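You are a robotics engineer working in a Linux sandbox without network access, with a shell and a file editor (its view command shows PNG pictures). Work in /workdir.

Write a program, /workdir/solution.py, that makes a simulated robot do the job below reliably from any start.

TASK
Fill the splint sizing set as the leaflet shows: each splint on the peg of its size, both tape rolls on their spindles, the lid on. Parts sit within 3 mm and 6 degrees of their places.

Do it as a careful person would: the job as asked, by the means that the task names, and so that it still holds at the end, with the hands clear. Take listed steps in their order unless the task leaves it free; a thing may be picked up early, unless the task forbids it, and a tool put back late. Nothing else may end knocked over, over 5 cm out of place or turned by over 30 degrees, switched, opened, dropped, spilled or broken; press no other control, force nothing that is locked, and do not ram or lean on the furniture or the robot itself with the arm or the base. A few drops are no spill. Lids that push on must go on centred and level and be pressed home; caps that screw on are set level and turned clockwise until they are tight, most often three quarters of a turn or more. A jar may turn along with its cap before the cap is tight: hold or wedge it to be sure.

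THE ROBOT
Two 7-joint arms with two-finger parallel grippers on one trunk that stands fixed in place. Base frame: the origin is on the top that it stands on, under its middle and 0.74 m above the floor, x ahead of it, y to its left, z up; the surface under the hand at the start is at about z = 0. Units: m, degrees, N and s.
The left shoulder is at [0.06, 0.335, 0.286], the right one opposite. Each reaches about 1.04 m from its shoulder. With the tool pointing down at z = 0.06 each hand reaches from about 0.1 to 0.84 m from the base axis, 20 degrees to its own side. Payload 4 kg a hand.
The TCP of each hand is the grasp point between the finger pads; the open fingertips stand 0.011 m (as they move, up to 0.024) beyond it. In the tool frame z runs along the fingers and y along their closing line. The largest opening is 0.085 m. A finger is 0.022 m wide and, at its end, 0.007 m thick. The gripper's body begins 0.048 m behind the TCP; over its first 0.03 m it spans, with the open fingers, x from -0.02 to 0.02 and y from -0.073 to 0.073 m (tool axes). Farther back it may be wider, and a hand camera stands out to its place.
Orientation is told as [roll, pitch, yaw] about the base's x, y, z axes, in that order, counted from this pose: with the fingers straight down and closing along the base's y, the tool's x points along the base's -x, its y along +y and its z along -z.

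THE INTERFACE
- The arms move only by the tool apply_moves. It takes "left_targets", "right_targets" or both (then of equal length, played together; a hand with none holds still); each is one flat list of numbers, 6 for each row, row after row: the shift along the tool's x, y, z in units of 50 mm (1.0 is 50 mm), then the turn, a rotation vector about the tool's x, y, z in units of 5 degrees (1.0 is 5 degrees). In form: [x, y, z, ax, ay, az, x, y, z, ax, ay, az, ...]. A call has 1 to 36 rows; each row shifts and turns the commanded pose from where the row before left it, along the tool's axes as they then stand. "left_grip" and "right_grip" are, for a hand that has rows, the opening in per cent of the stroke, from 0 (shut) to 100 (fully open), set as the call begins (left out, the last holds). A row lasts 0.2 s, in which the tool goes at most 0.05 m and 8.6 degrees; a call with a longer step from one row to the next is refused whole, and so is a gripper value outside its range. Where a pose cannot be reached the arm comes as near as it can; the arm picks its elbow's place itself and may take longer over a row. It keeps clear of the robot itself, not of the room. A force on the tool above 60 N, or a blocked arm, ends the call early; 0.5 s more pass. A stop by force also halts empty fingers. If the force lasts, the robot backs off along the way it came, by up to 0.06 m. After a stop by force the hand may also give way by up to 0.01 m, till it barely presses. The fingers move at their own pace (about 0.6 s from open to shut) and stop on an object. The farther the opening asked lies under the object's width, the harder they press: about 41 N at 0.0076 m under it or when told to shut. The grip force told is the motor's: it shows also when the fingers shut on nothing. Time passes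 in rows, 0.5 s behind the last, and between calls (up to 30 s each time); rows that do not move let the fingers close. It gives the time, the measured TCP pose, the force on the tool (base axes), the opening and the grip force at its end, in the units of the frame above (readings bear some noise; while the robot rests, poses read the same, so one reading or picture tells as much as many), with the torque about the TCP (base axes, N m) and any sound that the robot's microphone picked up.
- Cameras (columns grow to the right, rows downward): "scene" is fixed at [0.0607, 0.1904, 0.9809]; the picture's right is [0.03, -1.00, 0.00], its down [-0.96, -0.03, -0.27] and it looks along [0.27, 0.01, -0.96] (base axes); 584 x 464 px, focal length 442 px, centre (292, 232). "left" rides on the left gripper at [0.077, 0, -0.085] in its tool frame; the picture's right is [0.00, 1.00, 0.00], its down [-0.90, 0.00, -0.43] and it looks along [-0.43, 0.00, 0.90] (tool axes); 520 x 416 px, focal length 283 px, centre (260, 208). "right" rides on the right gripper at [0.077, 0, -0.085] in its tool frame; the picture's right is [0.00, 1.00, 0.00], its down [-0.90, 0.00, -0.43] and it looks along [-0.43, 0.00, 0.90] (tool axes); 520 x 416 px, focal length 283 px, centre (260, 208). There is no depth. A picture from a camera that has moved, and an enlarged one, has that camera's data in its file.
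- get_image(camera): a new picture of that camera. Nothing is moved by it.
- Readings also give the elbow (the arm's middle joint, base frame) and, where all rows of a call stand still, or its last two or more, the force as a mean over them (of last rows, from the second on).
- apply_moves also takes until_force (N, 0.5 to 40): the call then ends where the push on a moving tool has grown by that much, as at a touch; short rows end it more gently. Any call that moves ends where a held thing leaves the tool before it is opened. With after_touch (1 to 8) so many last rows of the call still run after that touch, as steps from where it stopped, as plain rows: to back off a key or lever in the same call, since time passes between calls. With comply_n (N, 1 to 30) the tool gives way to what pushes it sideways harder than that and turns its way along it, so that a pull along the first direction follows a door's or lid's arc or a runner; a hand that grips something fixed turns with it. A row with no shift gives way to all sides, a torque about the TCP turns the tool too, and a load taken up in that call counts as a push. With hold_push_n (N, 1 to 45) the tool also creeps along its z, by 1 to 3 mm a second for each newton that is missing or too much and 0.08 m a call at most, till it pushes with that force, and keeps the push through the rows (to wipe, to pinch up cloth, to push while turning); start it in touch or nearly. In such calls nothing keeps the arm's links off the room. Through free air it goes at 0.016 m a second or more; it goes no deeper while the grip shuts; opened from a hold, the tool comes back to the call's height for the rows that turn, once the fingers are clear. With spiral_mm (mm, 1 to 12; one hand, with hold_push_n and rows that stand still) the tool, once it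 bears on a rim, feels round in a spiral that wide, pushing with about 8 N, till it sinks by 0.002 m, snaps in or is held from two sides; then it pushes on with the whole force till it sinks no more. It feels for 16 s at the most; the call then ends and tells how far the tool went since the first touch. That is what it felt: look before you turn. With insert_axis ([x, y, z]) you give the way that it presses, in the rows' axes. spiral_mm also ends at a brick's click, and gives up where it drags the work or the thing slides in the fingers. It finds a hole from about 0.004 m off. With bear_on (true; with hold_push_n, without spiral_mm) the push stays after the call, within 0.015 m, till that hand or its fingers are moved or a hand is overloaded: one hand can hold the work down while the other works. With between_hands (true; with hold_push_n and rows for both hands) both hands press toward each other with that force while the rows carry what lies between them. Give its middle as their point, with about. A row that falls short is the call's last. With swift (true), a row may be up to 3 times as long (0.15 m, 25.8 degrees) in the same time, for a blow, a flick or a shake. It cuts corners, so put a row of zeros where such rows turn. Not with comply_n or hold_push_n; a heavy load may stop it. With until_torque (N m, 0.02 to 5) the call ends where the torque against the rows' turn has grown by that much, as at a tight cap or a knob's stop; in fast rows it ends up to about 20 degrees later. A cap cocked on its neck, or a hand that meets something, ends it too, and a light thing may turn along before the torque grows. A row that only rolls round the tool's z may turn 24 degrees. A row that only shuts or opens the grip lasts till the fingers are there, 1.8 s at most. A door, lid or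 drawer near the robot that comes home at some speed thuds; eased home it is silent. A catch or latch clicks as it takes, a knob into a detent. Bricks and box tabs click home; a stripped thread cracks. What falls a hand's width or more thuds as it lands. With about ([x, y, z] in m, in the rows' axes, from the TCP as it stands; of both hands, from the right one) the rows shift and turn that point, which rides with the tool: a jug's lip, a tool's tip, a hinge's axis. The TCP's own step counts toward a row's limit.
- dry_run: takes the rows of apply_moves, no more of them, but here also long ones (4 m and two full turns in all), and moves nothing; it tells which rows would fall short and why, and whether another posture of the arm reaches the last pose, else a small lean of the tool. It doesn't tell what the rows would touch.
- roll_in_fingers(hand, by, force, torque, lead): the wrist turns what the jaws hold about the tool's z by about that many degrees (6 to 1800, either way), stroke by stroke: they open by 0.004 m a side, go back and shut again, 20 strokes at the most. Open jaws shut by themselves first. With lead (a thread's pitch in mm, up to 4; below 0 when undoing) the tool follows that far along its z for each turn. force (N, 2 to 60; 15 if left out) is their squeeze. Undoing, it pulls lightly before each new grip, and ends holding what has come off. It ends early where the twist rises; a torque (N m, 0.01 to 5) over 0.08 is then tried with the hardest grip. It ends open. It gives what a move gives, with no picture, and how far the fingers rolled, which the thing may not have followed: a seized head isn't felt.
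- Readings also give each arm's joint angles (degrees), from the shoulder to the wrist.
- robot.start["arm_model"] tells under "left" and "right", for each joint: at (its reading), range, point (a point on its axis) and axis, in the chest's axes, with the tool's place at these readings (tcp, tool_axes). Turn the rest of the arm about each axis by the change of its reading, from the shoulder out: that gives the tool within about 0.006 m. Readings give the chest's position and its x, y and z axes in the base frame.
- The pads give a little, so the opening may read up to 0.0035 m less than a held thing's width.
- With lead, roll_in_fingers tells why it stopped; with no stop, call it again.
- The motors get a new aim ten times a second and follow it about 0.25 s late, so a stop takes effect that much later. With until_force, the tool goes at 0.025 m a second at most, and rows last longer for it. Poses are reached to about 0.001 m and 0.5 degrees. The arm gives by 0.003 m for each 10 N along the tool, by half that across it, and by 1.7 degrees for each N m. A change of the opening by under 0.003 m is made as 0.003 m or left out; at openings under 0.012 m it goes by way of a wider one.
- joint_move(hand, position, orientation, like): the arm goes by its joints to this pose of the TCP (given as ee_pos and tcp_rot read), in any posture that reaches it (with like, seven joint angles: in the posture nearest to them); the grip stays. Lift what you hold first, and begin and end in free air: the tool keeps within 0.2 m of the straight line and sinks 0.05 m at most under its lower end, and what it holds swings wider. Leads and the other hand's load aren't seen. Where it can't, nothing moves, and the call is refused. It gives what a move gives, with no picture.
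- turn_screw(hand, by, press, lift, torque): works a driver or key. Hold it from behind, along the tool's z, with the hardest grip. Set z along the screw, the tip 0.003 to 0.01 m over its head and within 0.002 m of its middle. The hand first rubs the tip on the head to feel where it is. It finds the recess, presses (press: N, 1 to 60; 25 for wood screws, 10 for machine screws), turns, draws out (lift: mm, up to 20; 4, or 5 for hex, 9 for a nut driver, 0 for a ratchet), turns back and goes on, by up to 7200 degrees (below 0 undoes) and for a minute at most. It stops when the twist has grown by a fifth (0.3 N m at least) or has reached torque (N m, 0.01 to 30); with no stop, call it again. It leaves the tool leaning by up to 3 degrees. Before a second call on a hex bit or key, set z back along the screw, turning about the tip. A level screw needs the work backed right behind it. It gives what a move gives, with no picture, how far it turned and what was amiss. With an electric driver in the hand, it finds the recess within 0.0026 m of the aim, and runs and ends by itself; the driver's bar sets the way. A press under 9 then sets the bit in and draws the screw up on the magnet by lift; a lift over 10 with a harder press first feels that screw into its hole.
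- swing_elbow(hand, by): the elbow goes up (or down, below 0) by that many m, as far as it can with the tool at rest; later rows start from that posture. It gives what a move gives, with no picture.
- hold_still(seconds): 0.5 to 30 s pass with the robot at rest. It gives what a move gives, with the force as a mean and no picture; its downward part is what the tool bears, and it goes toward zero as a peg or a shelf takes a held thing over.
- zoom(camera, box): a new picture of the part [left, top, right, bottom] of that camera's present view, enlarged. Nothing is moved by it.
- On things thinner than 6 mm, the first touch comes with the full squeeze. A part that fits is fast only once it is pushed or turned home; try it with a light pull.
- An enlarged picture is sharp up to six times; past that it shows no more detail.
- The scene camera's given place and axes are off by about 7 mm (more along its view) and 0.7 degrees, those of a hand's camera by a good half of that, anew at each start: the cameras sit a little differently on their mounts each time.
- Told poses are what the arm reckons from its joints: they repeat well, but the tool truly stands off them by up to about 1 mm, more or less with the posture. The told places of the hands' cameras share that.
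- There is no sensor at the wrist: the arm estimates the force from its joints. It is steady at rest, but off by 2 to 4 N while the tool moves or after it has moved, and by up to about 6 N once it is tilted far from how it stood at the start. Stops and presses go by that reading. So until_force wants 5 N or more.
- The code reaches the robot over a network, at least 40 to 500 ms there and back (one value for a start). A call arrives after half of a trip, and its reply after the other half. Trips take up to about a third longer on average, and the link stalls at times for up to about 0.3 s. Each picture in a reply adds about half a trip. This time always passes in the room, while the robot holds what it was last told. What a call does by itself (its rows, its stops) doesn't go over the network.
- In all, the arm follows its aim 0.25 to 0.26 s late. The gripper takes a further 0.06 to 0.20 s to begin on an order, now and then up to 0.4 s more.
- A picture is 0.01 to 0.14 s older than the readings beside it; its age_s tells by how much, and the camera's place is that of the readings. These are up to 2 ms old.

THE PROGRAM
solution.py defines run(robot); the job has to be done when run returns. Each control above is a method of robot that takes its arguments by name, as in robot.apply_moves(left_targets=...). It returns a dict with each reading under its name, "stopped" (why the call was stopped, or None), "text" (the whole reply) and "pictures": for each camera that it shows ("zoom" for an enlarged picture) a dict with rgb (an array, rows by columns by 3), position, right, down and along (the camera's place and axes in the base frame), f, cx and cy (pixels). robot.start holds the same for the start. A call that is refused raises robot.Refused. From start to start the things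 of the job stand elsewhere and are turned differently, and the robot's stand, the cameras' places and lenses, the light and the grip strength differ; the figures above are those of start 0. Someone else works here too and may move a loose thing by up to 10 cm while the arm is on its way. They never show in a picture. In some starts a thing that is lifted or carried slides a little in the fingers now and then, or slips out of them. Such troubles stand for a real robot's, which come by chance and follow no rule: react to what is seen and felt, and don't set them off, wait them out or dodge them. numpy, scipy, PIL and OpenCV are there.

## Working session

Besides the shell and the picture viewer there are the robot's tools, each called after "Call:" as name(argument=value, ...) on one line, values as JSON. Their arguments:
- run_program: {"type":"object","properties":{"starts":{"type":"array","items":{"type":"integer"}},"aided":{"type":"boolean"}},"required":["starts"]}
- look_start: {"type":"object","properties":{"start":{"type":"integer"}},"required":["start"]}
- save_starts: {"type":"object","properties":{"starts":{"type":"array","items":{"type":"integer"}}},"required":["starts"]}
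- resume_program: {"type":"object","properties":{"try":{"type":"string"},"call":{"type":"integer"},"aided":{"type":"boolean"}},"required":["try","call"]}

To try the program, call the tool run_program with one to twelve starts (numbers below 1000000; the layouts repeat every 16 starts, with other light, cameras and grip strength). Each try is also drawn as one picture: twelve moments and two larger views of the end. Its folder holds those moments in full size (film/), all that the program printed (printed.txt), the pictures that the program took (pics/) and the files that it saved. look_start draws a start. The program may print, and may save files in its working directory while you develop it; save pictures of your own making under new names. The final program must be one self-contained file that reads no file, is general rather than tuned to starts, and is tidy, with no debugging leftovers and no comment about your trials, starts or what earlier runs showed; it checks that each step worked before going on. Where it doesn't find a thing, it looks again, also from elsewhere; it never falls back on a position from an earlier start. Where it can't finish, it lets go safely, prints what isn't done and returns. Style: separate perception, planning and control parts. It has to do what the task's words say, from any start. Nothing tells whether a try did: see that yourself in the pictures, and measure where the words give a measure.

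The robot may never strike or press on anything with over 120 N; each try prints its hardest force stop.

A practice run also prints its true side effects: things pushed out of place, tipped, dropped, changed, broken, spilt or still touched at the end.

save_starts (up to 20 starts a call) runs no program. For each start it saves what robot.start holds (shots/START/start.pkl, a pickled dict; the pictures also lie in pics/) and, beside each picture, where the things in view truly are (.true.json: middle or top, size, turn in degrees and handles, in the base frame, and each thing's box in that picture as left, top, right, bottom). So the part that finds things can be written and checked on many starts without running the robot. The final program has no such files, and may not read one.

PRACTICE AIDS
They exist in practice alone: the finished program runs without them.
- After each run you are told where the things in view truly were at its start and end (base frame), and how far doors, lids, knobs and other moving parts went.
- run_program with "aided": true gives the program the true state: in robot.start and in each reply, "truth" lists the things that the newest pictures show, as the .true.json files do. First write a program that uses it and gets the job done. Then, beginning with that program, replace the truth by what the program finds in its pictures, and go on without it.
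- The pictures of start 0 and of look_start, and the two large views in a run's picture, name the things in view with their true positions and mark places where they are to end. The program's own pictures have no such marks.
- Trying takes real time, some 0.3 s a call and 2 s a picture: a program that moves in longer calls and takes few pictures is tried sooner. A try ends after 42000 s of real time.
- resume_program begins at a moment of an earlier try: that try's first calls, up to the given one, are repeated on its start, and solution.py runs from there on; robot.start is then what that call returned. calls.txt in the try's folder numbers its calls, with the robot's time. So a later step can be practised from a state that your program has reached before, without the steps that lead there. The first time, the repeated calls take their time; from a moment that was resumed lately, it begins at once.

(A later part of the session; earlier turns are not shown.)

```bash
cd /workdir && wc -l src/*.py && cat build.sh && cat src/1_model.py
```

```text
  303 src/1_model.py
  603 src/2_perception.py
  402 src/3_planning.py
  530 src/4_control.py
 1838 total
cd /workdir; cat src/[0-9]_*.py > solution.py; [ "$1" = dev ] && cat dev.py >> solution.py; python3 -m py_compile solution.py
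"""Fills the splint sizing set in the leaflet's order: back row, front row, tape rolls, lid.

The file has four parts: the shapes of things (model), finding them in pictures (perception),
choosing grasps and paths (planning), and moving the arms and checking the result (control).
Lengths are in metres and angles in degrees; a pose is a 4 x 4 matrix in the base frame.
"""
import itertools
from dataclasses import dataclass
from functools import cached_property, lru_cache

import cv2
import numpy as np
from scipy import ndimage
from scipy.optimize import least_squares, minimize
from scipy.spatial import ConvexHull
from scipy.spatial.transform import Rotation

MM = 0.001
UP = np.array([0.0, 0.0, 1.0])


# ======================================================================================
# MODEL: frames and the shapes of the set and of the robot
# ======================================================================================

def frame(position=(0, 0, 0), yaw=0.0, pitch=0.0):
    """Pose at a position, pitched about its own y and turned about the vertical."""
    pose = np.eye(4)
    pose[:3, :3] = Rotation.from_euler("ZY", [yaw, pitch], degrees=True).as_matrix()
    pose[:3, 3] = position
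    return pose


def twist(shift, turn):
    """Pose of a shift and a rotation vector in radians."""
    pose = frame(shift)
    pose[:3, :3] = Rotation.from_rotvec(turn).as_matrix()
    return pose


def inverse(pose):
    return np.linalg.inv(pose)


def carry(pose, points):
    return np.asarray(points) @ pose[:3, :3].T + pose[:3, 3]


def carry_each(poses, point):
    return poses[:, :3, :3] @ point + poses[:, :3, 3]


def shifted(pose, shift):
    return frame(shift) @ pose


def yaw_of(pose):
    return np.degrees(np.arctan2(-pose[0, 1], pose[1, 1]))


def tilt_of(pose):
    return np.degrees(np.arccos(np.clip(pose[2, 2], -1, 1)))


def wrap(angle, period=360.0):
    return (angle + period / 2) % period - period / 2


def heading(yaw):
    return np.array([np.cos(np.radians(yaw)), np.sin(np.radians(yaw)), 0.0])


def apart(first, second):
    """Distance between two poses, seen from above."""
    return np.linalg.norm(first[:2, 3] - second[:2, 3])


class Solid:
    """A convex body: its corner points give its outline, its faces the distance from it."""

    def __init__(self, points, faces=None):
        self.points = np.asarray(points, float)
        if faces is not None:
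            self.faces = faces

    @cached_property
    def faces(self):
        return np.unique(ConvexHull(self.points).equations.round(6), axis=0)

    @cached_property
    def flat(self):
        return np.linalg.svd(self.points - self.points.mean(0), compute_uv=False)[2] < 1e-7

    def at(self, pose):
        return Solid(carry(pose, self.points), None if self.flat else self.faces @ inverse(pose))

    def distance(self, points, within=0.05):
        """Lower bound of each point's distance (negative inside), capped at `within`."""
        low, high = self.points.min(0) - within, self.points.max(0) + within
        near = ((points > low) & (points < high)).all(-1)
        result = np.full(points.shape[:-1], within)
        if near.any():
            gaps = points[near] @ self.faces[:, :3].T + self.faces[:, 3]
            result[near] = np.minimum(gaps.max(1), within)
        return result


def turned(profile, centre=(0, 0), sides=40):
    """Body of revolution from (radius, height) pairs in millimetres."""
    angles = np.linspace(0, 2 * np.pi, sides, endpoint=False)
    return Solid(MM * np.array([(centre[0] + r * np.cos(a), centre[1] + r * np.sin(a), z)
                                for r, z in profile for a in angles]))


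def slab(levels):
    """Box with round corners from (half length, half width, corner radius, height) in mm."""
    points = []
    for a, b, r, z in levels:
        for quarter, (sx, sy) in enumerate([(1, 1), (-1, 1), (-1, -1), (1, -1)]):
            for t in (quarter + np.linspace(0, 1, 5)) * np.pi / 2:
                points.append((sx * (a - r) + r * np.cos(t), sy * (b - r) + r * np.sin(t), z))
    return Solid(MM * np.array(points))


def block(*levels):
    """Hull of level rectangles, each (x from, x to, y from, y to, height) in millimetres."""
    return Solid(MM * np.array([(x, y, z) for x0, x1, y0, y1, z in levels
                                for x, y in ((x0, y0), (x1, y0), (x1, y1), (x0, y1))]))


def rod(start, end, radius):
    axis = np.subtract(end, start)
    length = np.linalg.norm(axis)
    pose = frame(start)
    pose[:3, :3] = Rotation.align_vectors([axis], [UP])[0].as_matrix()
    return turned([(radius / MM, 0), (radius / MM, length / MM)], sides=12).at(pose)


def placed(shape, pose):
    return [solid.at(pose) for solid in shape]


# The stand: x runs from peg 1 to the spindles, y from the front row to the back row.
PLATE_TOP = 22 * MM
LEDGE = 14 * MM
PEG_TOP = 50 * MM
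PEGS = [(-102 + 46 * (i % 4), -28 if i < 4 else 30) for i in range(8)]
SPINDLES = [(93, 29), (93, -29)]
BASE_SHAPE = slab([(126.5, 62.5, 8.5, 0), (128, 64, 10, 1.5), (128, 64, 10, 13), (127, 63, 9, 14)])
PLATE_SHAPE = slab([(123.25, 59.25, 3, 14.3), (123.25, 59.25, 3, 20.5), (122.8, 58.8, 2.5, 21.55),
                    (121.75, 57.75, 1.5, 22)])
POST_SHAPES = [turned([(r, 22), (r, 38), (0.755 * r, 46), (0.36 * r, 50)], peg)
               for peg, r in zip(PEGS, 7.0 + 0.8 * np.arange(8))]
POST_SHAPES += [turned([(11.75, 22), (11.75, 42), (9, 47)], spindle) for spindle in SPINDLES]
STAND_SHAPE = [BASE_SHAPE, PLATE_SHAPE] + POST_SHAPES

LID_TOP = 71 * MM
HANDLE_TOP = 93 * MM
LID_SHAPE = [block((-128, 128, -64, 64, 0), (-128, 128, -64, 64, 71)),
             slab([(31 + 4 * np.cos(a), 4 + 4 * np.cos(a), 0.01 + 4 * np.cos(a), z + 4 * np.sin(a))
                   for z, sign in ((75, -1), (89, 1)) for a in sign * np.radians([0, 30, 60, 90])])]

LEAFLET_FRONT, LEAFLET_RISE = -96.5, 265.0
LEAFLET_FACE = block((-210, 210, LEAFLET_FRONT, LEAFLET_FRONT, 0), (-210, 210, 57, 57, LEAFLET_RISE))
LEAFLET_SHAPE = [block((-210, 210, LEAFLET_FRONT, 96.5, 0), (-210, 210, 55, 60, LEAFLET_RISE))]
BEHIND_LEAFLET = block((-900, 900, 150, 400, 0), (-900, 900, 150, 400, 900))


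@dataclass(eq=False)
class Part:
    """A loose part. Its origin is the middle of its underside; a splint's window faces -y."""
    name: str
    kind: str
    colour: str
    width: float
    height: float
    shape: list
    seat: np.ndarray
    post: int = None
    pose: np.ndarray = None
    seated: bool = False

    @property
    def upright(self):
        return tilt_of(self.pose) < 20

    @property
    def middle(self):
        return carry(self.pose, UP * self.height / 2)

    @cached_property
    def profile(self):
        """Heights and radii of a splint's outer wall."""
        i = self.post
        return (self.height * np.array([0, 0.632, 0.88, 1]),
                MM * np.array([9.3 + 0.8 * i, 9.3 + 0.8 * i, 7 + 0.76 * i, 4.2 + 0.44 * i]))


def make_parts():
    """All parts, in the order of the leaflet's steps."""
    parts = []
    colours = ["white", "yellow", "orange", "red", "purple", "blue", "green", "black"]
    for i in reversed(range(8)):
        splint = Part(f"{colours[i]} splint (size {i + 1})", "splint", colours[i],
                      (18.6 + 1.6 * i) * MM, (39.1 + 2.17 * i) * MM, [],
                      frame((PEGS[i][0] * MM, PEGS[i][1] * MM, PLATE_TOP)), i)
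        heights, radii = splint.profile
        splint.shape = [turned(list(zip(radii / MM, heights / MM)))]
        parts.append(splint)
    for i, (x, y) in enumerate(SPINDLES):
        shape = [turned([(22, 0.5), (22, 24.5)]), turned([(14.5, 25)]), turned([(12.4, 25)])]
        parts.append(Part(f"tape roll {i + 1}", "roll", "tape", 44 * MM, 25 * MM, shape,
                          frame((x * MM, y * MM, PLATE_TOP)), 8 + i))
    parts.append(Part("lid", "lid", "navy", 16 * MM, HANDLE_TOP, LID_SHAPE, frame(UP * LEDGE)))
    return parts


# The robot. Tool axes: z along the fingers, y along their closing line, the camera towards +x.
STROKE = 85 * MM
SHOULDERS = {"left": np.array([0.06, 0.33, 0.286]), "right": np.array([0.06, -0.33, 0.286])}
UPPER_ARM, FOREARM, WRIST_TO_TCP = 0.4208, 0.3144, 0.3095
LINK_RADIUS = 0.05
TOOL_DOWN = np.diag([-1.0, 1.0, -1.0, 1.0])
CAMERA_IN_TOOL = np.array([0.077, 0.0, -0.085])
TRUNK = [turned([(49, 0), (49, 50), (35, 95)], sides=16),
         block((-105, 72, -26, 26, 93), (-105, 72, -26, 26, 109)),
         block((-105, -45, -32, 32, 93), (-105, -45, -32, 32, 125)),
         rod((0, 0, 0.09), (-0.2, 0, 0.81), 0.018)]
ARM_BASES = {side: turned([(49, 0), (49, 160), (62, 250), (62, 335)], shoulder[:2] / MM, 16)
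             for side, shoulder in SHOULDERS.items()}


def tool_pose(position, yaw, lean=0.0):
    """Tool pointing down; a positive lean tips the hand away from its camera's side."""
    return frame(position, yaw, lean) @ TOOL_DOWN


def lean_of(tool):
    along = -tool[:3, 2]
    return np.degrees(np.arctan2(along @ heading(yaw_of(tool)), along[2]))


def fingertip(opening):
    """How far the fingertips stand beyond the TCP."""
    sine = (opening / 2 - 5 * MM) / (57 * MM)
    return 24.2 * MM - 57 * MM * (1 - np.sqrt(1 - sine ** 2))


@lru_cache(maxsize=None)
def hand_shape(opening_mm):
    """Fingers (first six solids), body, cameras and wrist, in the tool frame."""
    gap, tip = opening_mm / 2, fingertip(opening_mm * MM) / MM
    finger = [[(-11, 11, gap, gap + 7, tip), (-11, 11, gap, gap + 7, tip - 38)],
              [(-8, 8, gap + 7, gap + 13.5, tip - 5), (-14, 14, gap + 4, gap + 28, tip - 44)],
              [(-15, 15, gap + 2, gap + 32, tip - 44), (-19, 19, 10, 70, -70), (-19, 19, 10, 66, -92)]]
    shape = [block(*[(x0, x1, side * y0, side * y1, z) for x0, x1, y0, y1, z in levels])
             for side in (1, -1) for levels in finger]
    return shape + [block((-20, 20, -25, 25, -46), (-22, 22, -42, 42, -76)),
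                    turned([(39, -76), (39, -150), (42, -200), (47, -310)], sides=12),
                    block((62, 101, -16, 16, -78), (38, 101, -16, 16, -118)),
                    block((35, 82, -46, 46, -138), (35, 82, -46, 46, -165)),
                    block((-55, -30, -19, 19, -78), (-55, -30, -19, 19, -120))]


class World:
    """What is known of the table: where the stand, the leaflet, the parts and the cartons are."""

    def __init__(self):
        self.parts = make_parts()
        self.lid = self.parts[-1]
        self.stand = None
        self.leaflet = None
        self.cartons = []
        self.bare = np.zeros((0, 3))

    def pose_of(self, part):
        return self.seat_of(part) if part.seated else part.pose

    def seat_of(self, part, spin=0.0):
        return self.stand @ part.seat @ frame(yaw=spin)

    def on_stand(self, part):
        """Whether a part is on its own post or, for the lid, over the stand."""
        return part.pose[2, 3] > LEDGE / 2 and apart(part.pose, self.seat_of(part)) < 0.012 and part.upright

    def fixtures(self):
        solids = TRUNK + list(ARM_BASES.values()) + self.cartons
        if self.leaflet is not None:
            solids += placed(LEAFLET_SHAPE, self.leaflet)
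        return solids

    def stand_solids(self):
        return [] if self.stand is None else placed(STAND_SHAPE, self.stand)

    def part_solids(self, without=()):
        return [solid for part in self.parts
                if part not in without and self.pose_of(part) is not None
                for solid in placed(part.shape, self.pose_of(part)) if not solid.flat]

    def solids(self, without=()):
        return self.fixtures() + self.stand_solids() + self.part_solids(without)
```

```bash
cd /workdir && sed -n 1,420p src/2_perception.py
```

```text
# ======================================================================================
# PERCEPTION
# ======================================================================================

# Colours are measured against the green table, which takes out each camera's cast and gain:
# name -> (hue, hue tolerance, least and most saturation, least and most log brightness).
TABLE_TINT = np.array([-0.19, -0.11])
COLOURS = {
    "red": (-4, 21, 0.45, 9, -9, 9), "orange": (-48, 18, 0.5, 9, -9, 9),
    "yellow": (-83, 16, 0.55, 9, -9, 9), "green": (-145, 22, 0.47, 9, -9, 9),
    "blue": (127, 22, 0.42, 9, -9, 9), "purple": (62, 28, 0.33, 9, -9, 9),
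    "black": (0, 180, 0, 0.17, -9, -0.6), "white": (0, 180, 0, 0.11, -0.7, 9),
    "tape": (-60, 48, 0.08, 0.45, -1.4, 9), "skin": (-42, 28, 0.12, 0.42, -0.8, 9),
    "navy": (110, 22, 0.16, 0.62, -9, -0.2), "glass": (165, 35, 0.06, 0.26, -0.7, 0.5),
    "table": (-148, 22, 0.12, 0.4, -9, 9), "paper": (0, 180, 0, 0.13, -0.55, 9),
    "carton": (-66, 14, 0.33, 0.85, -1.2, 9),
}


def log_colour(rgb):
    """Log ratios of red and of blue to green, and log of green."""
    log = np.log(rgb + 4)
    return np.stack([log[..., 0] - log[..., 1], log[..., 2] - log[..., 1], log[..., 1]], -1)


class Camera:
    """What has been learnt of one camera: how it sits on its mount, and the table's colour."""

    def __init__(self):
        self.mount = np.eye(4)
        self.calibrated = False
        self.table = np.array([-0.19, -0.15, 5.0])

    def learn_table(self, views):
        pixels = np.concatenate([log_colour(view.smooth[::4, ::4]).reshape(-1, 3) for view in views])
        green = pixels[(pixels[:, 0] + pixels[:, 1] < -0.2) & (pixels[:, 0] < -0.04) & (pixels[:, 2] > 4)]
        if len(green) > 200:
            self.table = np.median(green, 0)


class View:
    """One picture with its camera's geometry and the robot's own parts that hide some of it."""

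    def __init__(self, picture, camera, robot_solids=()):
        self.camera = camera
        self.robot_solids = list(robot_solids)
        self.smooth = cv2.GaussianBlur(np.asarray(picture["rgb"], np.float32), (0, 0), 0.8)
        self.size = np.array(self.smooth.shape[1::-1])
        self.focal = picture["f"]
        self.centre = np.array([picture["cx"], picture["cy"]]) - 0.5
        self.told = frame(picture["position"])
        axes = np.column_stack([picture["right"], picture["down"], picture["along"]])
        self.told[:3, :3] = Rotation.from_matrix(axes).as_matrix()

    @property
    def pose(self):
        return self.told @ self.camera.mount

    @property
    def eye(self):
        return self.pose[:3, 3]

    def local(self, points):
        pose = self.pose
        return (np.asarray(points) - pose[:3, 3]) @ pose[:3, :3]

    def project(self, points):
        local = self.local(points)
        return self.centre + self.focal * local[..., :2] / np.maximum(local[..., 2:], 0.004)

    def on_level(self, pixel, height):
        """Where a pixel's ray meets a level plane, or None if it does not."""
        ray = self.pose[:3, :3] @ np.append((pixel - self.centre) / self.focal, 1)
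        return self.eye + ray * (height - self.eye[2]) / ray[2] if ray[2] < -0.15 else None

    def scale(self, point):
        """Pixels to the metre at a point."""
        return self.focal / max(self.local(point)[2], 0.02)

    def contains(self, pixels, border=0):
        return ((pixels >= border) & (pixels <= self.size - 1 - border)).all(-1)

    def sample(self, image, pixels):
        flat = pixels.reshape(-1, 2).clip(-10, 5000).astype(np.float32)
        padded = np.resize(flat, (len(flat) // 512 + 1, 512, 2))
        values = cv2.remap(image, padded, None, cv2.INTER_LINEAR, borderMode=cv2.BORDER_REPLICATE)
        return values.reshape(-1, *image.shape[2:])[:len(flat)].reshape(pixels.shape[:-1] + image.shape[2:])

    def outline(self, solid):
        return cv2.convexHull(self.project(solid.points).astype(np.float32))[:, 0]

    def cover(self, solids, grow=0):
        """Mask of the pixels that the solids cover."""
        mask = np.zeros(self.size[::-1], np.uint8)
        for solid in solids:
            if self.local(solid.points)[:, 2].max() > 0.02:
                cv2.fillConvexPoly(mask, np.round(self.outline(solid)).astype(np.int32), 1)
        return cv2.dilate(mask, np.ones((2 * grow + 1,) * 2, np.uint8)) if grow else mask

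    def robot_mask(self):
        return self.cover(self.robot_solids, 2 if self.camera.calibrated else 8)

    @cached_property
    def tint(self):
        """Hue, saturation and log brightness of every pixel."""
        colour = log_colour(self.smooth) - self.camera.table.astype(np.float32)
        a, b = colour[..., 0] + TABLE_TINT[0], colour[..., 1] + TABLE_TINT[1]
        return np.degrees(np.arctan2(b, a)), np.hypot(a, b), colour[..., 2]

    def colour_mask(self, name):
        hue, saturation, level = self.tint
        if name == "print":
            patch = np.ones((15, 15), np.uint8)
            sheet = cv2.morphologyEx(self.colour_mask("paper"), cv2.MORPH_CLOSE, patch, iterations=2)
            return sheet * cv2.dilate(sheet * (cv2.morphologyEx(level, cv2.MORPH_BLACKHAT, patch) > 0.3), patch)
        centre, tolerance, weak, strong, dark, bright = COLOURS[name]
        return ((np.abs(wrap(hue - centre)) <= tolerance) & (saturation >= weak) & (saturation <= strong)
                & (level >= dark) & (level <= bright)).astype(np.float32)

    @cached_property
    def gradients(self):
        return [cv2.Sobel(self.smooth, cv2.CV_32F, *order, ksize=1) / 2 for order in ((1, 0), (0, 1))]

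    @cached_property
    def edge_floor(self):
        """Least slope that counts as an edge and not as grain."""
        return max(1.5, 2.5 * np.median(np.linalg.norm(self.gradients[0][::3, ::3], axis=-1)))

    def slope(self, pixels, normals):
        dx, dy = (self.sample(gradient, pixels) for gradient in self.gradients)
        return np.linalg.norm(dx * normals[..., :1] + dy * normals[..., 1:], axis=-1)

    def find_edges(self, pixels, normals, reach):
        """Offset along each normal to the clearest edge nearby, and whether there is one."""
        steps = np.arange(-reach - 0.5, reach + 0.75, 0.5)
        slope = self.slope(pixels[:, None] + steps[:, None] * normals[:, None], normals[:, None])
        before, middle, after = slope[:, :-2], slope[:, 1:-1], slope[:, 2:]
        peaks = (middle >= before) & (middle >= after) & (middle > self.edge_floor)
        merit = peaks * np.sqrt(middle) * np.exp(-0.5 * (steps[1:-1] / reach) ** 2)
        rows, best = np.arange(len(pixels)), merit.argmax(1)
        a, b, c = before[rows, best], middle[rows, best], after[rows, best]
        fine = np.clip(0.5 * (a - c) / np.minimum(a - 2 * b + c, -1e-6), -1, 1)
        return steps[1:-1][best] + 0.5 * fine, peaks.any(1)

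    def best_shift(self, pixels, normals, reach):
        """The shift of a whole outline that lays it best on the picture's edges."""
        steps = np.linspace(-reach, reach, 2 * int(min(reach / 1.2, 20)) + 1)
        shifts = np.stack(np.meshgrid(steps, steps), -1).reshape(-1, 2)
        every = max(1, len(pixels) // 120)
        slope = self.slope(pixels[::every] + shifts[:, None], normals[::every])
        return shifts[np.minimum(slope, 5 * self.edge_floor).mean(1).argmax()]


# ---- fitting a shape's outline to the edges in pictures --------------------------------

@dataclass
class Fit:
    pose: np.ndarray
    support: float
    seen: float


def outline_samples(view, solids, hidden, see_through=False):
    """Visible points on the solids' outlines, their normals in the picture, and the share seen."""
    points, normals, total = [np.zeros((0, 3))], [np.zeros((0, 2))], 0
    ranges = [np.linalg.norm(solid.points.mean(0) - view.eye) for solid in solids]
    large = [np.ptp(solid.points, axis=0).max() > 0.1 for solid in solids]
    order = sorted(range(len(solids)), key=lambda k: (
        large[k], -solids[k].points[:, 2].mean() if large[k] else ranges[k] - solids[k].flat))
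    hidden = hidden.copy()
    for solid in (solids[k] for k in order):
        if view.local(solid.points)[:, 2].min() < 0.01:
            continue
        pixels = view.project(solid.points)
        first = cv2.convexHull(pixels.astype(np.float32), returnPoints=False)[:, 0]
        second = np.roll(first, -1)
        sides = pixels[second] - pixels[first]
        lengths = np.linalg.norm(sides, axis=1) + 1e-9
        ends = np.concatenate([[0], np.cumsum(lengths)])
        along = np.arange(0, ends[-1] - 1e-6, np.clip(ends[-1] / 60, 1.5, 5))
        side = np.searchsorted(ends, along, "right") - 1
        share = ((along - ends[side]) / lengths[side])[:, None]
        spots = solid.points[first[side]] * (1 - share) + solid.points[second[side]] * share
        pixels = view.project(spots)
        visible = view.contains(pixels, 4) & (view.sample(hidden, pixels) == 0)
        total += len(spots)
        points.append(spots[visible])
        normals.append((sides[side, ::-1] * (1, -1) / lengths[side, None])[visible])
        if not solid.flat and not see_through:
            hidden |= view.cover([solid], 2)
    points = np.concatenate(points)
    return points, np.concatenate(normals), len(points) / max(total, 1)


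def nearer(view, solids, point):
    """Those of the solids that could hide something at a point."""
    lines = point + np.linspace(0.02, 1, 60)[:, None] * (view.eye - point)
    return [solid for solid in solids
            if (gaps := solid.distance(lines, 0.2)).argmin() > 0 or gaps[0] < 0]


def fit_outline(views, shape, pose, shift, turn, reach, blockers=(), axes=None, search=0.0):
    """Refines a pose. `shift` and `turn` are how far it may be off along and about `axes`,
    `reach` is how far edges are sought at first, and `search` how far the whole outline."""
    axes = np.eye(3) if axes is None else axes
    middle = np.concatenate([solid.points for solid in shape]).mean(0)
    spread = np.concatenate([np.broadcast_to(shift, 3), np.radians(np.broadcast_to(turn, 3))]) + 1e-7
    masks = [view.robot_mask() | view.cover(nearer(view, blockers, carry(pose, middle)), 3) for view in views]
    total, support, seen = np.zeros(6), 0.0, 0.0
    stages = [None] * bool(search) + [1.0, 1.0, 0.6, 0.4, 0.25, 0.15, 0.0, 0.0]
    for stage in stages:
        pivot, solids = carry(pose, middle), placed(shape, pose)
        rows, offsets, widths, shares = [], [], [], []
        for view, mask in zip(views, masks):
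            points, normals, share = outline_samples(view, solids, mask)
            shares.append(share)
            if len(points) < 8:
                continue
            pixels, local = view.project(points), view.local(points)
            width = max(2.5, (stage or 0) * reach * view.scale(pivot))
            if stage is None:
                offset = normals @ view.best_shift(pixels, normals, max(3, search * view.scale(pivot)))
            else:
                offset, found = view.find_edges(pixels, normals, width)
                offset = np.where(found, offset, np.nan)
            depth = local[:, 2:]
            pull = np.hstack([normals, -(normals * local[:, :2]).sum(1, keepdims=True) / depth])
            pull = (view.focal / depth * pull) @ view.pose[:3, :3].T
            rows.append(np.hstack([pull @ axes, np.cross(points - pivot, pull) @ axes]))
            offsets.append(offset)
            widths.append(np.full(len(points), width))
        if not rows:
            return Fit(pose, 0.0, 0.0)
        rows, offsets, widths = np.concatenate(rows), np.concatenate(offsets), np.concatenate(widths)
        found = ~np.isnan(offsets)
        step = robust_step(rows[found], offsets[found], widths[found] / 4, total, spread)
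        total += step
        pose = frame(pivot) @ twist(axes @ step[:3], axes @ step[3:]) @ frame(-pivot) @ pose
        support = np.count_nonzero(np.abs(offsets[found] - rows[found] @ step) < 1.0) / len(offsets)
        seen = max(shares)
    return Fit(pose, support, seen)


def robust_step(rows, offsets, widths, so_far, spread):
    """Least-squares step that discounts stray edges and is drawn back to the first guess."""
    step, prior = np.zeros(6), 1 / spread ** 2
    for ease in (4, 2, 1, 1, 1):
        weights = 1 / (1 + ((offsets - rows @ step) / (ease * widths)) ** 2) ** 2
        step = np.linalg.solve((rows.T * weights) @ rows + np.diag(prior),
                               (rows.T * weights) @ offsets - prior * so_far)
    return step


def fit_stand(views, world, guess=None, reach=3 * MM, search=0.0, free=False, blockers=()):
    """The stand's pose; `free` lets its height and tilt take up an uncalibrated camera's error."""
    guess = world.stand if guess is None else guess
    level = frame((*guess[:2, 3], 0), yaw_of(guess))
    on_it = [part for part in world.parts if part.seated and part.kind != "lid"]
    shape = [BASE_SHAPE, PLATE_SHAPE] + [post for k, post in enumerate(POST_SHAPES)
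                                         if all(part.post != k for part in on_it)]
    shape += [part.shape[0].at(part.seat) for part in on_it]
    shift, turn = ((0.02, 0.02, 4 * MM), (0.5, 0.5, 5)) if free else ((0.02, 0.02, 0.1 * MM), (0.02, 0.02, 5))
    others = world.fixtures() + world.part_solids(without=on_it + [world.lid]) + list(blockers)
    return fit_outline(views, shape, level, shift, turn, reach, others, search=search)


def calibrate_mount(camera, views, poses):
    """Finds the mount that makes several views of the stand agree; returns the stand's pose."""
    marks = np.array([(x, y, z) for x in (-0.1, 0.1) for y in (-0.05, 0.05) for z in (0.02, 0.05)])
    measured = [view.local(carry(pose, marks)) for view, pose in zip(views, poses)]
    first = frame((*poses[0][:2, 3], 0), yaw_of(poses[0]))

    def unpack(x):
        return twist(x[:3], x[3:6]), first @ frame((x[6], x[7], 0), np.degrees(x[8]))

    def misfit(x):
        mount, stand = unpack(x)
        errors = [carry(view.told @ mount, local) - carry(stand, marks) for view, local in zip(views, measured)]
        return np.concatenate([np.ravel(errors) / (0.4 * MM), x[:3] / (3 * MM), x[3:6] / np.radians(0.3)])

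    camera.mount, stand = unpack(least_squares(misfit, np.zeros(9), x_scale=0.001).x)
    camera.calibrated = True
    return stand


# ---- finding the large things: colour votes of all views on a grid over the table ----------

class Votes:
    """For each cell of the table and a height, the share of views that see a colour there."""
    CELL = 5 * MM
    CORNER = np.array([-0.3, -0.7])
    COUNT = (280, 320)

    def __init__(self, views):
        self.views = views
        self.open = [1 - view.robot_mask().astype(np.float32) for view in views]
        self.masks, self.maps = {}, {}

    def place(self, index):
        return self.CORNER + self.CELL * np.array(np.unravel_index(index, self.COUNT))

    def level(self, colour, height):
        if colour not in self.masks:
            self.masks[colour] = [np.dstack([view.colour_mask(colour) * free, free])
                                  for view, free in zip(self.views, self.open)]
        if (colour, height) not in self.maps:
            cells = np.moveaxis(np.indices(self.COUNT), 0, -1) * self.CELL + self.CORNER
            points = np.dstack([cells, np.full(self.COUNT, height)])
            tally = np.zeros(self.COUNT + (2,), np.float32)
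            for view, mask in zip(self.views, self.masks[colour]):
                pixels = view.project(points)
                steep = view.eye[2] - height > 0.45 * np.linalg.norm(cells - view.eye[:2], axis=-1)
                tally += view.sample(mask, pixels) * (view.contains(pixels) & steep)[..., None]
            self.maps[colour, height] = tally[..., 0] / (tally[..., 1] + 0.3)
        return self.maps[colour, height]

    def search(self, marks, period):
        """Best level pose for marks (x, y, z in mm, colour, weight), and its score."""
        pad, best = 60, (-np.inf, None)
        maps = {key: np.pad(self.level(key[0], key[1] * MM), pad) for key in {(m[3], m[2]) for m in marks}}
        spots = np.array([(m[0], m[1], 0) for m in marks]) * MM
        for yaw in range(0, period, 3):
            score = np.zeros(self.COUNT, np.float32)
            cells = np.round(carry(frame(yaw=yaw), spots)[:, :2] / self.CELL).astype(int) + pad
            for (i, j), (_, _, z, colour, weight) in zip(cells, marks):
                score += weight * maps[colour, z][i:i + self.COUNT[0], j:j + self.COUNT[1]]
            if score.max() > best[0]:
                best = score.max(), frame((*self.place(score.argmax()), 0), yaw)
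        return best[1], best[0] / sum(max(m[4], 0) for m in marks)

    def bare_table(self):
        """Points with nothing but table round them."""
        bare = ndimage.uniform_filter(self.level("table", 0.0), 21) > 0.55
        cells = np.argwhere(bare[::6, ::6]) * 6
        return np.c_[self.CORNER + cells * self.CELL, np.zeros(len(cells))]

    def cartons(self):
        """Boxes round the large patches of cardboard."""
        patches = ndimage.binary_opening(self.level("carton", 0.07) > 0.7, np.ones((9, 9)))
        labels, count = ndimage.label(patches)
        boxes = []
        for k in range(1, count + 1):
            corners = cv2.boxPoints(cv2.minAreaRect(np.argwhere(labels == k).astype(np.float32)))
            corners = self.CORNER + corners * self.CELL
            boxes.append(Solid([(x, y, z) for x, y in corners for z in (0, 0.135)]))
        return boxes


def border(half_x, half_y, spacing):
    xs = np.linspace(-half_x, half_x, round(2 * half_x / spacing) + 1)
    ys = np.linspace(-half_y, half_y, round(2 * half_y / spacing) + 1)
    return [(x, y) for x in xs for y in (-half_y, half_y)] + [(x, y) for x in (-half_x, half_x) for y in ys[1:-1]]


def stand_marks(world):
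    marks = [(x, y, 22, "white", 1) for x, y in border(117, 53, 26)]
    marks += [(x, y, 22, "white", -1) for x, y in border(131, 67, 28)]
    for part in world.parts[:-1]:
        x, y = part.seat[:2, 3] / MM
        if part.seated:
            marks.append((x, y, 44, part.colour, 2))
        else:
            marks.append((x, y, 44, "skin", 3 if part.kind == "splint" else -3))
    return marks


def lid_marks():
    marks = [(x, 0, 85, "navy", 5) for x in range(-28, 29, 8)]
    marks += [(x, y, 85, "navy", -2) for x, y in border(46, 20, 20)]
    return marks + [(x, y, 70, "glass", 0.7) for x, y in border(115, 50, 35)]


def find_leaflet(votes, world):
    """The pose at which the leaflet's face covers the most print and the least else."""
    known, merits = world.stand_solids() + world.part_solids(), []
    for view in votes.views:
        merit = np.maximum(2 * view.colour_mask("print"), 1.1 * view.colour_mask("paper")) - 1
        merits.append((merit * (1 - (view.robot_mask() | view.cover(known, 4))))[::4, ::4])

    def pose(x):
        return frame((x[0], x[1], 0), 300 * x[2])

    def loss(x):
        face, total = LEAFLET_FACE.at(pose(x)), 0.0
        for view, merit in zip(votes.views, merits):
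            corners = np.round(view.outline(face) / 4).astype(np.int32)
            total -= (merit * cv2.fillConvexPoly(np.zeros(merit.shape, np.uint8), corners, 1)).sum()
        return total

    density = ndimage.uniform_filter(votes.level("print", LEAFLET_RISE * MM / 2), 45)
    middle = votes.place(density.argmax())
    simplices = [np.append(middle, yaw / 300) + 0.06 * np.eye(4, 3) for yaw in range(0, 360, 45)]
    best = min((minimize(loss, simplex[-1], method="Nelder-Mead",
                         options={"initial_simplex": simplex, "xatol": 2 * MM, "fatol": np.inf})
                for simplex in simplices), key=lambda result: result.fun)
    return pose(best.x) if best.fun < -1000 else None


def find_stand(votes, world):
    pose, score = votes.search(stand_marks(world), 360)
    return pose if score > 0.35 else None


def find_lid(votes):
    pose, score = votes.search(lid_marks(), 180)
    return pose if score > 0.35 else None


def fit_lid(views, world, guess, reach=3 * MM, search=0.0, free=False):
    """The lid's pose: first from its dark handle, then with its faint walls as well."""
    shift, turn = ((0.02, 0.02, 0.01), (5, 5, 5)) if free else ((0.02, 0.02, 0.1 * MM), (0.02, 0.02, 5))
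    handle = fit_outline(views, LID_SHAPE[1:], guess, shift, turn, reach, search=search)
    whole = fit_outline(views, LID_SHAPE, handle.pose, shift, turn, 1.5 * MM, world.fixtures())
    return Fit(whole.pose, handle.support, handle.seen)


# ---- finding splints and rolls ------------------------------------------------------------

@dataclass
class Sighting:
```

```bash
cd /workdir && sed -n 420,610p src/2_perception.py
```

```text
class Sighting:
    pose: np.ndarray
    middle: np.ndarray
    score: float


def resting_pose(part, middle, lying=None):
    """A part on the table with its middle over a point: upright, or lying with its top towards a heading."""
    if lying is None:
        return frame((*middle[:2], 0))
    return frame((*middle[:2], part.width / 2), lying, 90) @ frame(-UP * part.height / 2)


def sightings(view, part, world, fallen=False):
    """Places in one picture that have the part's colour and outline, the best first."""
    known = view.robot_mask() | view.cover(world.fixtures() + world.stand_solids(), 2)
    if part.colour == "black" and world.lid.pose is not None:
        known |= view.cover(placed(LID_SHAPE[1:], world.lid.pose), 2)
    mask = view.colour_mask(part.colour) * (1 - known)
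    labels, _ = ndimage.label(cv2.morphologyEx(mask, cv2.MORPH_CLOSE, np.ones((3, 3))))
    found = []
    for k, (rows, columns) in enumerate(ndimage.find_objects(labels), 1):
        pixel = np.array([columns.start + columns.stop - 1, rows.start + rows.stop - 1]) / 2
        point = view.on_level(pixel, part.height / 2)
        if point is None or np.linalg.norm(point - view.eye) > 2.6:
            continue
        area = np.count_nonzero(labels[rows, columns] == k) / (view.scale(point) ** 2 * part.width * part.height)
        if not 0.25 < area < 6:
            continue
        headings = [None] + (list(range(0, 360, 15)) if fallen else [])
        matches = [match_outline(view, part, mask, known, (rows, columns), point, lying) for lying in headings]
        found += [match for match in matches if match.score > 0.35]
    return sorted(found, key=lambda match: -match.score)


def match_outline(view, part, mask, unknown, patch, point, lying):
    """Slides the part's silhouette over a coloured patch: colour inside counts, colour round it against."""
    pose = resting_pose(part, point, lying)
    middle = carry(pose, UP * part.height / 2)
    anchor = view.project(middle)
    outline = view.outline(part.shape[0].at(pose)) - anchor
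    rim = max(2, int(3 * MM * view.scale(middle)))
    half = int(min(np.abs(outline).max(), 300)) + rim + 1
    inside = np.zeros((2 * half + 1,) * 2, np.uint8)
    cv2.fillConvexPoly(inside, np.round(outline + half).astype(np.int32), 1)
    ring = cv2.dilate(inside, cv2.getStructuringElement(cv2.MORPH_ELLIPSE, (2 * rim + 1,) * 2)) - inside
    kernel = (inside / inside.sum() - ring / ring.sum()).astype(np.float32)
    rows, columns = patch
    window = np.s_[rows.start:rows.stop + 2 * half, columns.start:columns.stop + 2 * half]
    field = np.pad(mask + 0.3 * unknown.astype(np.float32), half, constant_values=0.3)[window]
    _, score, _, corner = cv2.minMaxLoc(cv2.matchTemplate(field, kernel, cv2.TM_CCORR))
    best = view.on_level(np.add(corner, (columns.start, rows.start)), middle[2])
    if best is None:
        return Sighting(pose, middle, 0.0)
    return Sighting(resting_pose(part, best, lying), best, score / (0.7 if part.kind == "roll" else 1))


def fit_resting(view, part, world, guess):
    """Refines the pose of a splint or roll that rests on the table."""
    turn = (0.01, 0.01, 0.01 if tilt_of(guess) < 20 else 10)
    others = world.fixtures() + world.part_solids(without=[part, world.lid])
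    return fit_outline([view], part.shape, guess, (0.01, 0.01, 0.1 * MM), turn, 2 * MM, others, search=3 * MM)


def fit_on_post(view, part, world):
    """How high a splint or roll sits on its post."""
    others = world.part_solids(without=[part, world.lid])
    guess = frame(world.seat_of(part)[:3, 3], yaw_of(part.pose))
    return fit_outline([view], part.shape, guess, (0.1 * MM, 0.1 * MM, 0.01), 0.01, 2.5 * MM, others)


def fit_held(views, part, tool, hold):
    """A held part's pose; it may have slid along the pads and turned about their closing line."""
    shape = LID_SHAPE[1:] if part.kind == "lid" else part.shape
    return fit_outline(views, shape, tool @ hold, (5 * MM, 0.5 * MM, 5 * MM), (0.3, 8, 0.3), 2 * MM,
                       axes=tool[:3, :3], search=6 * MM)


def colour_share(view, part, pose):
    """How much of what is visible of a part's outline has the part's colour."""
    inside = view.cover(placed(part.shape[-1:] if part.kind == "lid" else part.shape[:1], pose))
    inside &= 1 - (view.robot_mask() | view.cover(placed(part.shape[1:2] * (part.kind == "roll"), pose)))
    return view.colour_mask(part.colour)[inside > 0].sum() / (inside.sum() + 1)


def candidates(views, part, world, fallen=False):
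    """Sightings whose outline is borne out by edges, merged over the views, the likeliest first."""
    merged = []
    for view in views:
        tried = []
        for match in sightings(view, part, world, fallen)[:12 if fallen else 5]:
            if sum(np.linalg.norm(match.middle - other) < 0.02 for other in tried) >= (4 if fallen else 1):
                continue
            tried.append(match.middle)
            turn = (0.01, 0.01, 0.01 if tilt_of(match.pose) < 20 else 10)
            fit = fit_outline([view], part.shape[:1], match.pose, (0.01, 0.01, 1 * MM), turn, 2 * MM)
            if fit.support < 0.5 or fit.seen < 0.4:
                continue
            middle = carry(fit.pose, UP * part.height / 2)
            sharpness = min(1.0, view.scale(middle) * part.width / 20)
            merged.append(Sighting(fit.pose, middle, match.score * fit.support * sharpness))
    result = []
    for match in sorted(merged, key=lambda match: -match.score):
        same = [other for other in result if np.linalg.norm(other.middle - match.middle) < 0.03]
        if same:
            same[0].score += match.score
        else:
            result.append(match)
    twins = [other for other in world.parts
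             if other is not part and other.colour == part.colour and other.pose is not None]
    return sorted((match for match in result
                   if all(np.linalg.norm(match.middle - twin.middle) > 0.03 for twin in twins)),
                  key=lambda match: -match.score)


def track_parts(view, world, skip=None):
    """Brings the places of the loose splints and rolls up to date from one picture."""
    for part in world.parts[:-1]:
        if part is skip or part.seated:
            continue
        for match in candidates([view], part, world):
            moved = np.inf if part.pose is None else apart(match.pose, part.pose)
            close = np.linalg.norm(match.middle - view.eye) < 0.45
            if close and (moved < 0.025 and part.upright or match.score > 0.6 and not 0.15 < moved < np.inf):
                part.pose = match.pose
                break


def spin_scores(view, part, pose, blockers=()):
    """For each degree that a splint may be turned from `pose`: how well its window and vents show there."""
    heights, radii = part.profile
    hidden = view.robot_mask() | view.cover(nearer(view, blockers, carry(pose, UP * part.height / 2)), 3)
    image = np.log(view.smooth + 8)
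    spins = np.radians(np.arange(360.0))[:, None]

    def read(angles, levels):
        """Colour and visibility of spots on the wall, for every spin."""
        around = spins + angles - np.pi / 2
        radius = np.interp(levels, heights, radii)
        outward = np.stack([np.cos(around), np.sin(around), np.zeros_like(around)], -1)
        points = carry(pose, outward * radius[:, None] + levels[:, None] * UP)
        sight = view.eye - points
        normals = (outward + 0.2 * (levels > heights[1])[:, None] * UP) @ pose[:3, :3].T
        facing = (normals * sight).sum(-1) / np.linalg.norm(sight, axis=-1)
        pixels = view.project(points)
        shown = view.contains(pixels, 2) & (view.sample(hidden, pixels) == 0)
        return view.sample(image, pixels), np.clip((facing - 0.08) / 0.25, 0, 1) * shown

    def window(grow):
        t = np.radians(np.linspace(-25, 205, 24))
        levels = 0.69 * part.height + ((6.2 + 0.73 * part.post) * MM + grow) * np.sin(t)
        across = ((4.6 + 0.5 * part.post) * MM + grow) * np.cos(t)
        return read(np.arcsin(across / np.interp(levels, heights, radii)), levels)

    def vents(aside):
        angles = np.repeat([-np.pi / 2, np.pi / 2], 3) + aside / radii[0]
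        return read(angles, np.tile([8, 16, 24], 2) * MM)

    def evidence(contrast, weight):
        return (weight * (np.tanh(contrast / 0.25) - 0.3)).sum(1)

    score = np.zeros(360)
    for gap in (0.35 * MM, 0.7 * MM):
        (inner, seen_inner), (outer, seen_outer) = window(-gap), window(gap)
        score += 0.5 * evidence(np.abs(outer - inner).max(-1), np.minimum(seen_inner, seen_outer))
    (left, seen_left), (right, seen_right) = vents(-1.9 * MM), vents(1.9 * MM)
    for aside in (-0.7 * MM, 0, 0.7 * MM):
        hole, _ = vents(aside)
        contrast = np.minimum(np.abs(left - hole).max(-1), np.abs(right - hole).max(-1))
        score += evidence(contrast, np.minimum(seen_left, seen_right))
    return score


def best_spin(scores):
    """The spin that the scores single out, or None if they leave it open."""
    scores = ndimage.gaussian_filter1d(scores, 1.0, mode="wrap")
    best = int(scores.argmax())
    offsets = wrap(np.arange(360.0) - best)
    if scores[best] < 2.0 or scores[best] - scores[np.abs(offsets) > 25].max() < 1.8:
        return None
    weights = np.maximum(scores - 0.8 * scores[best], 0) * (np.abs(offsets) < 10)
    return best + weights @ offsets / weights.sum()
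```

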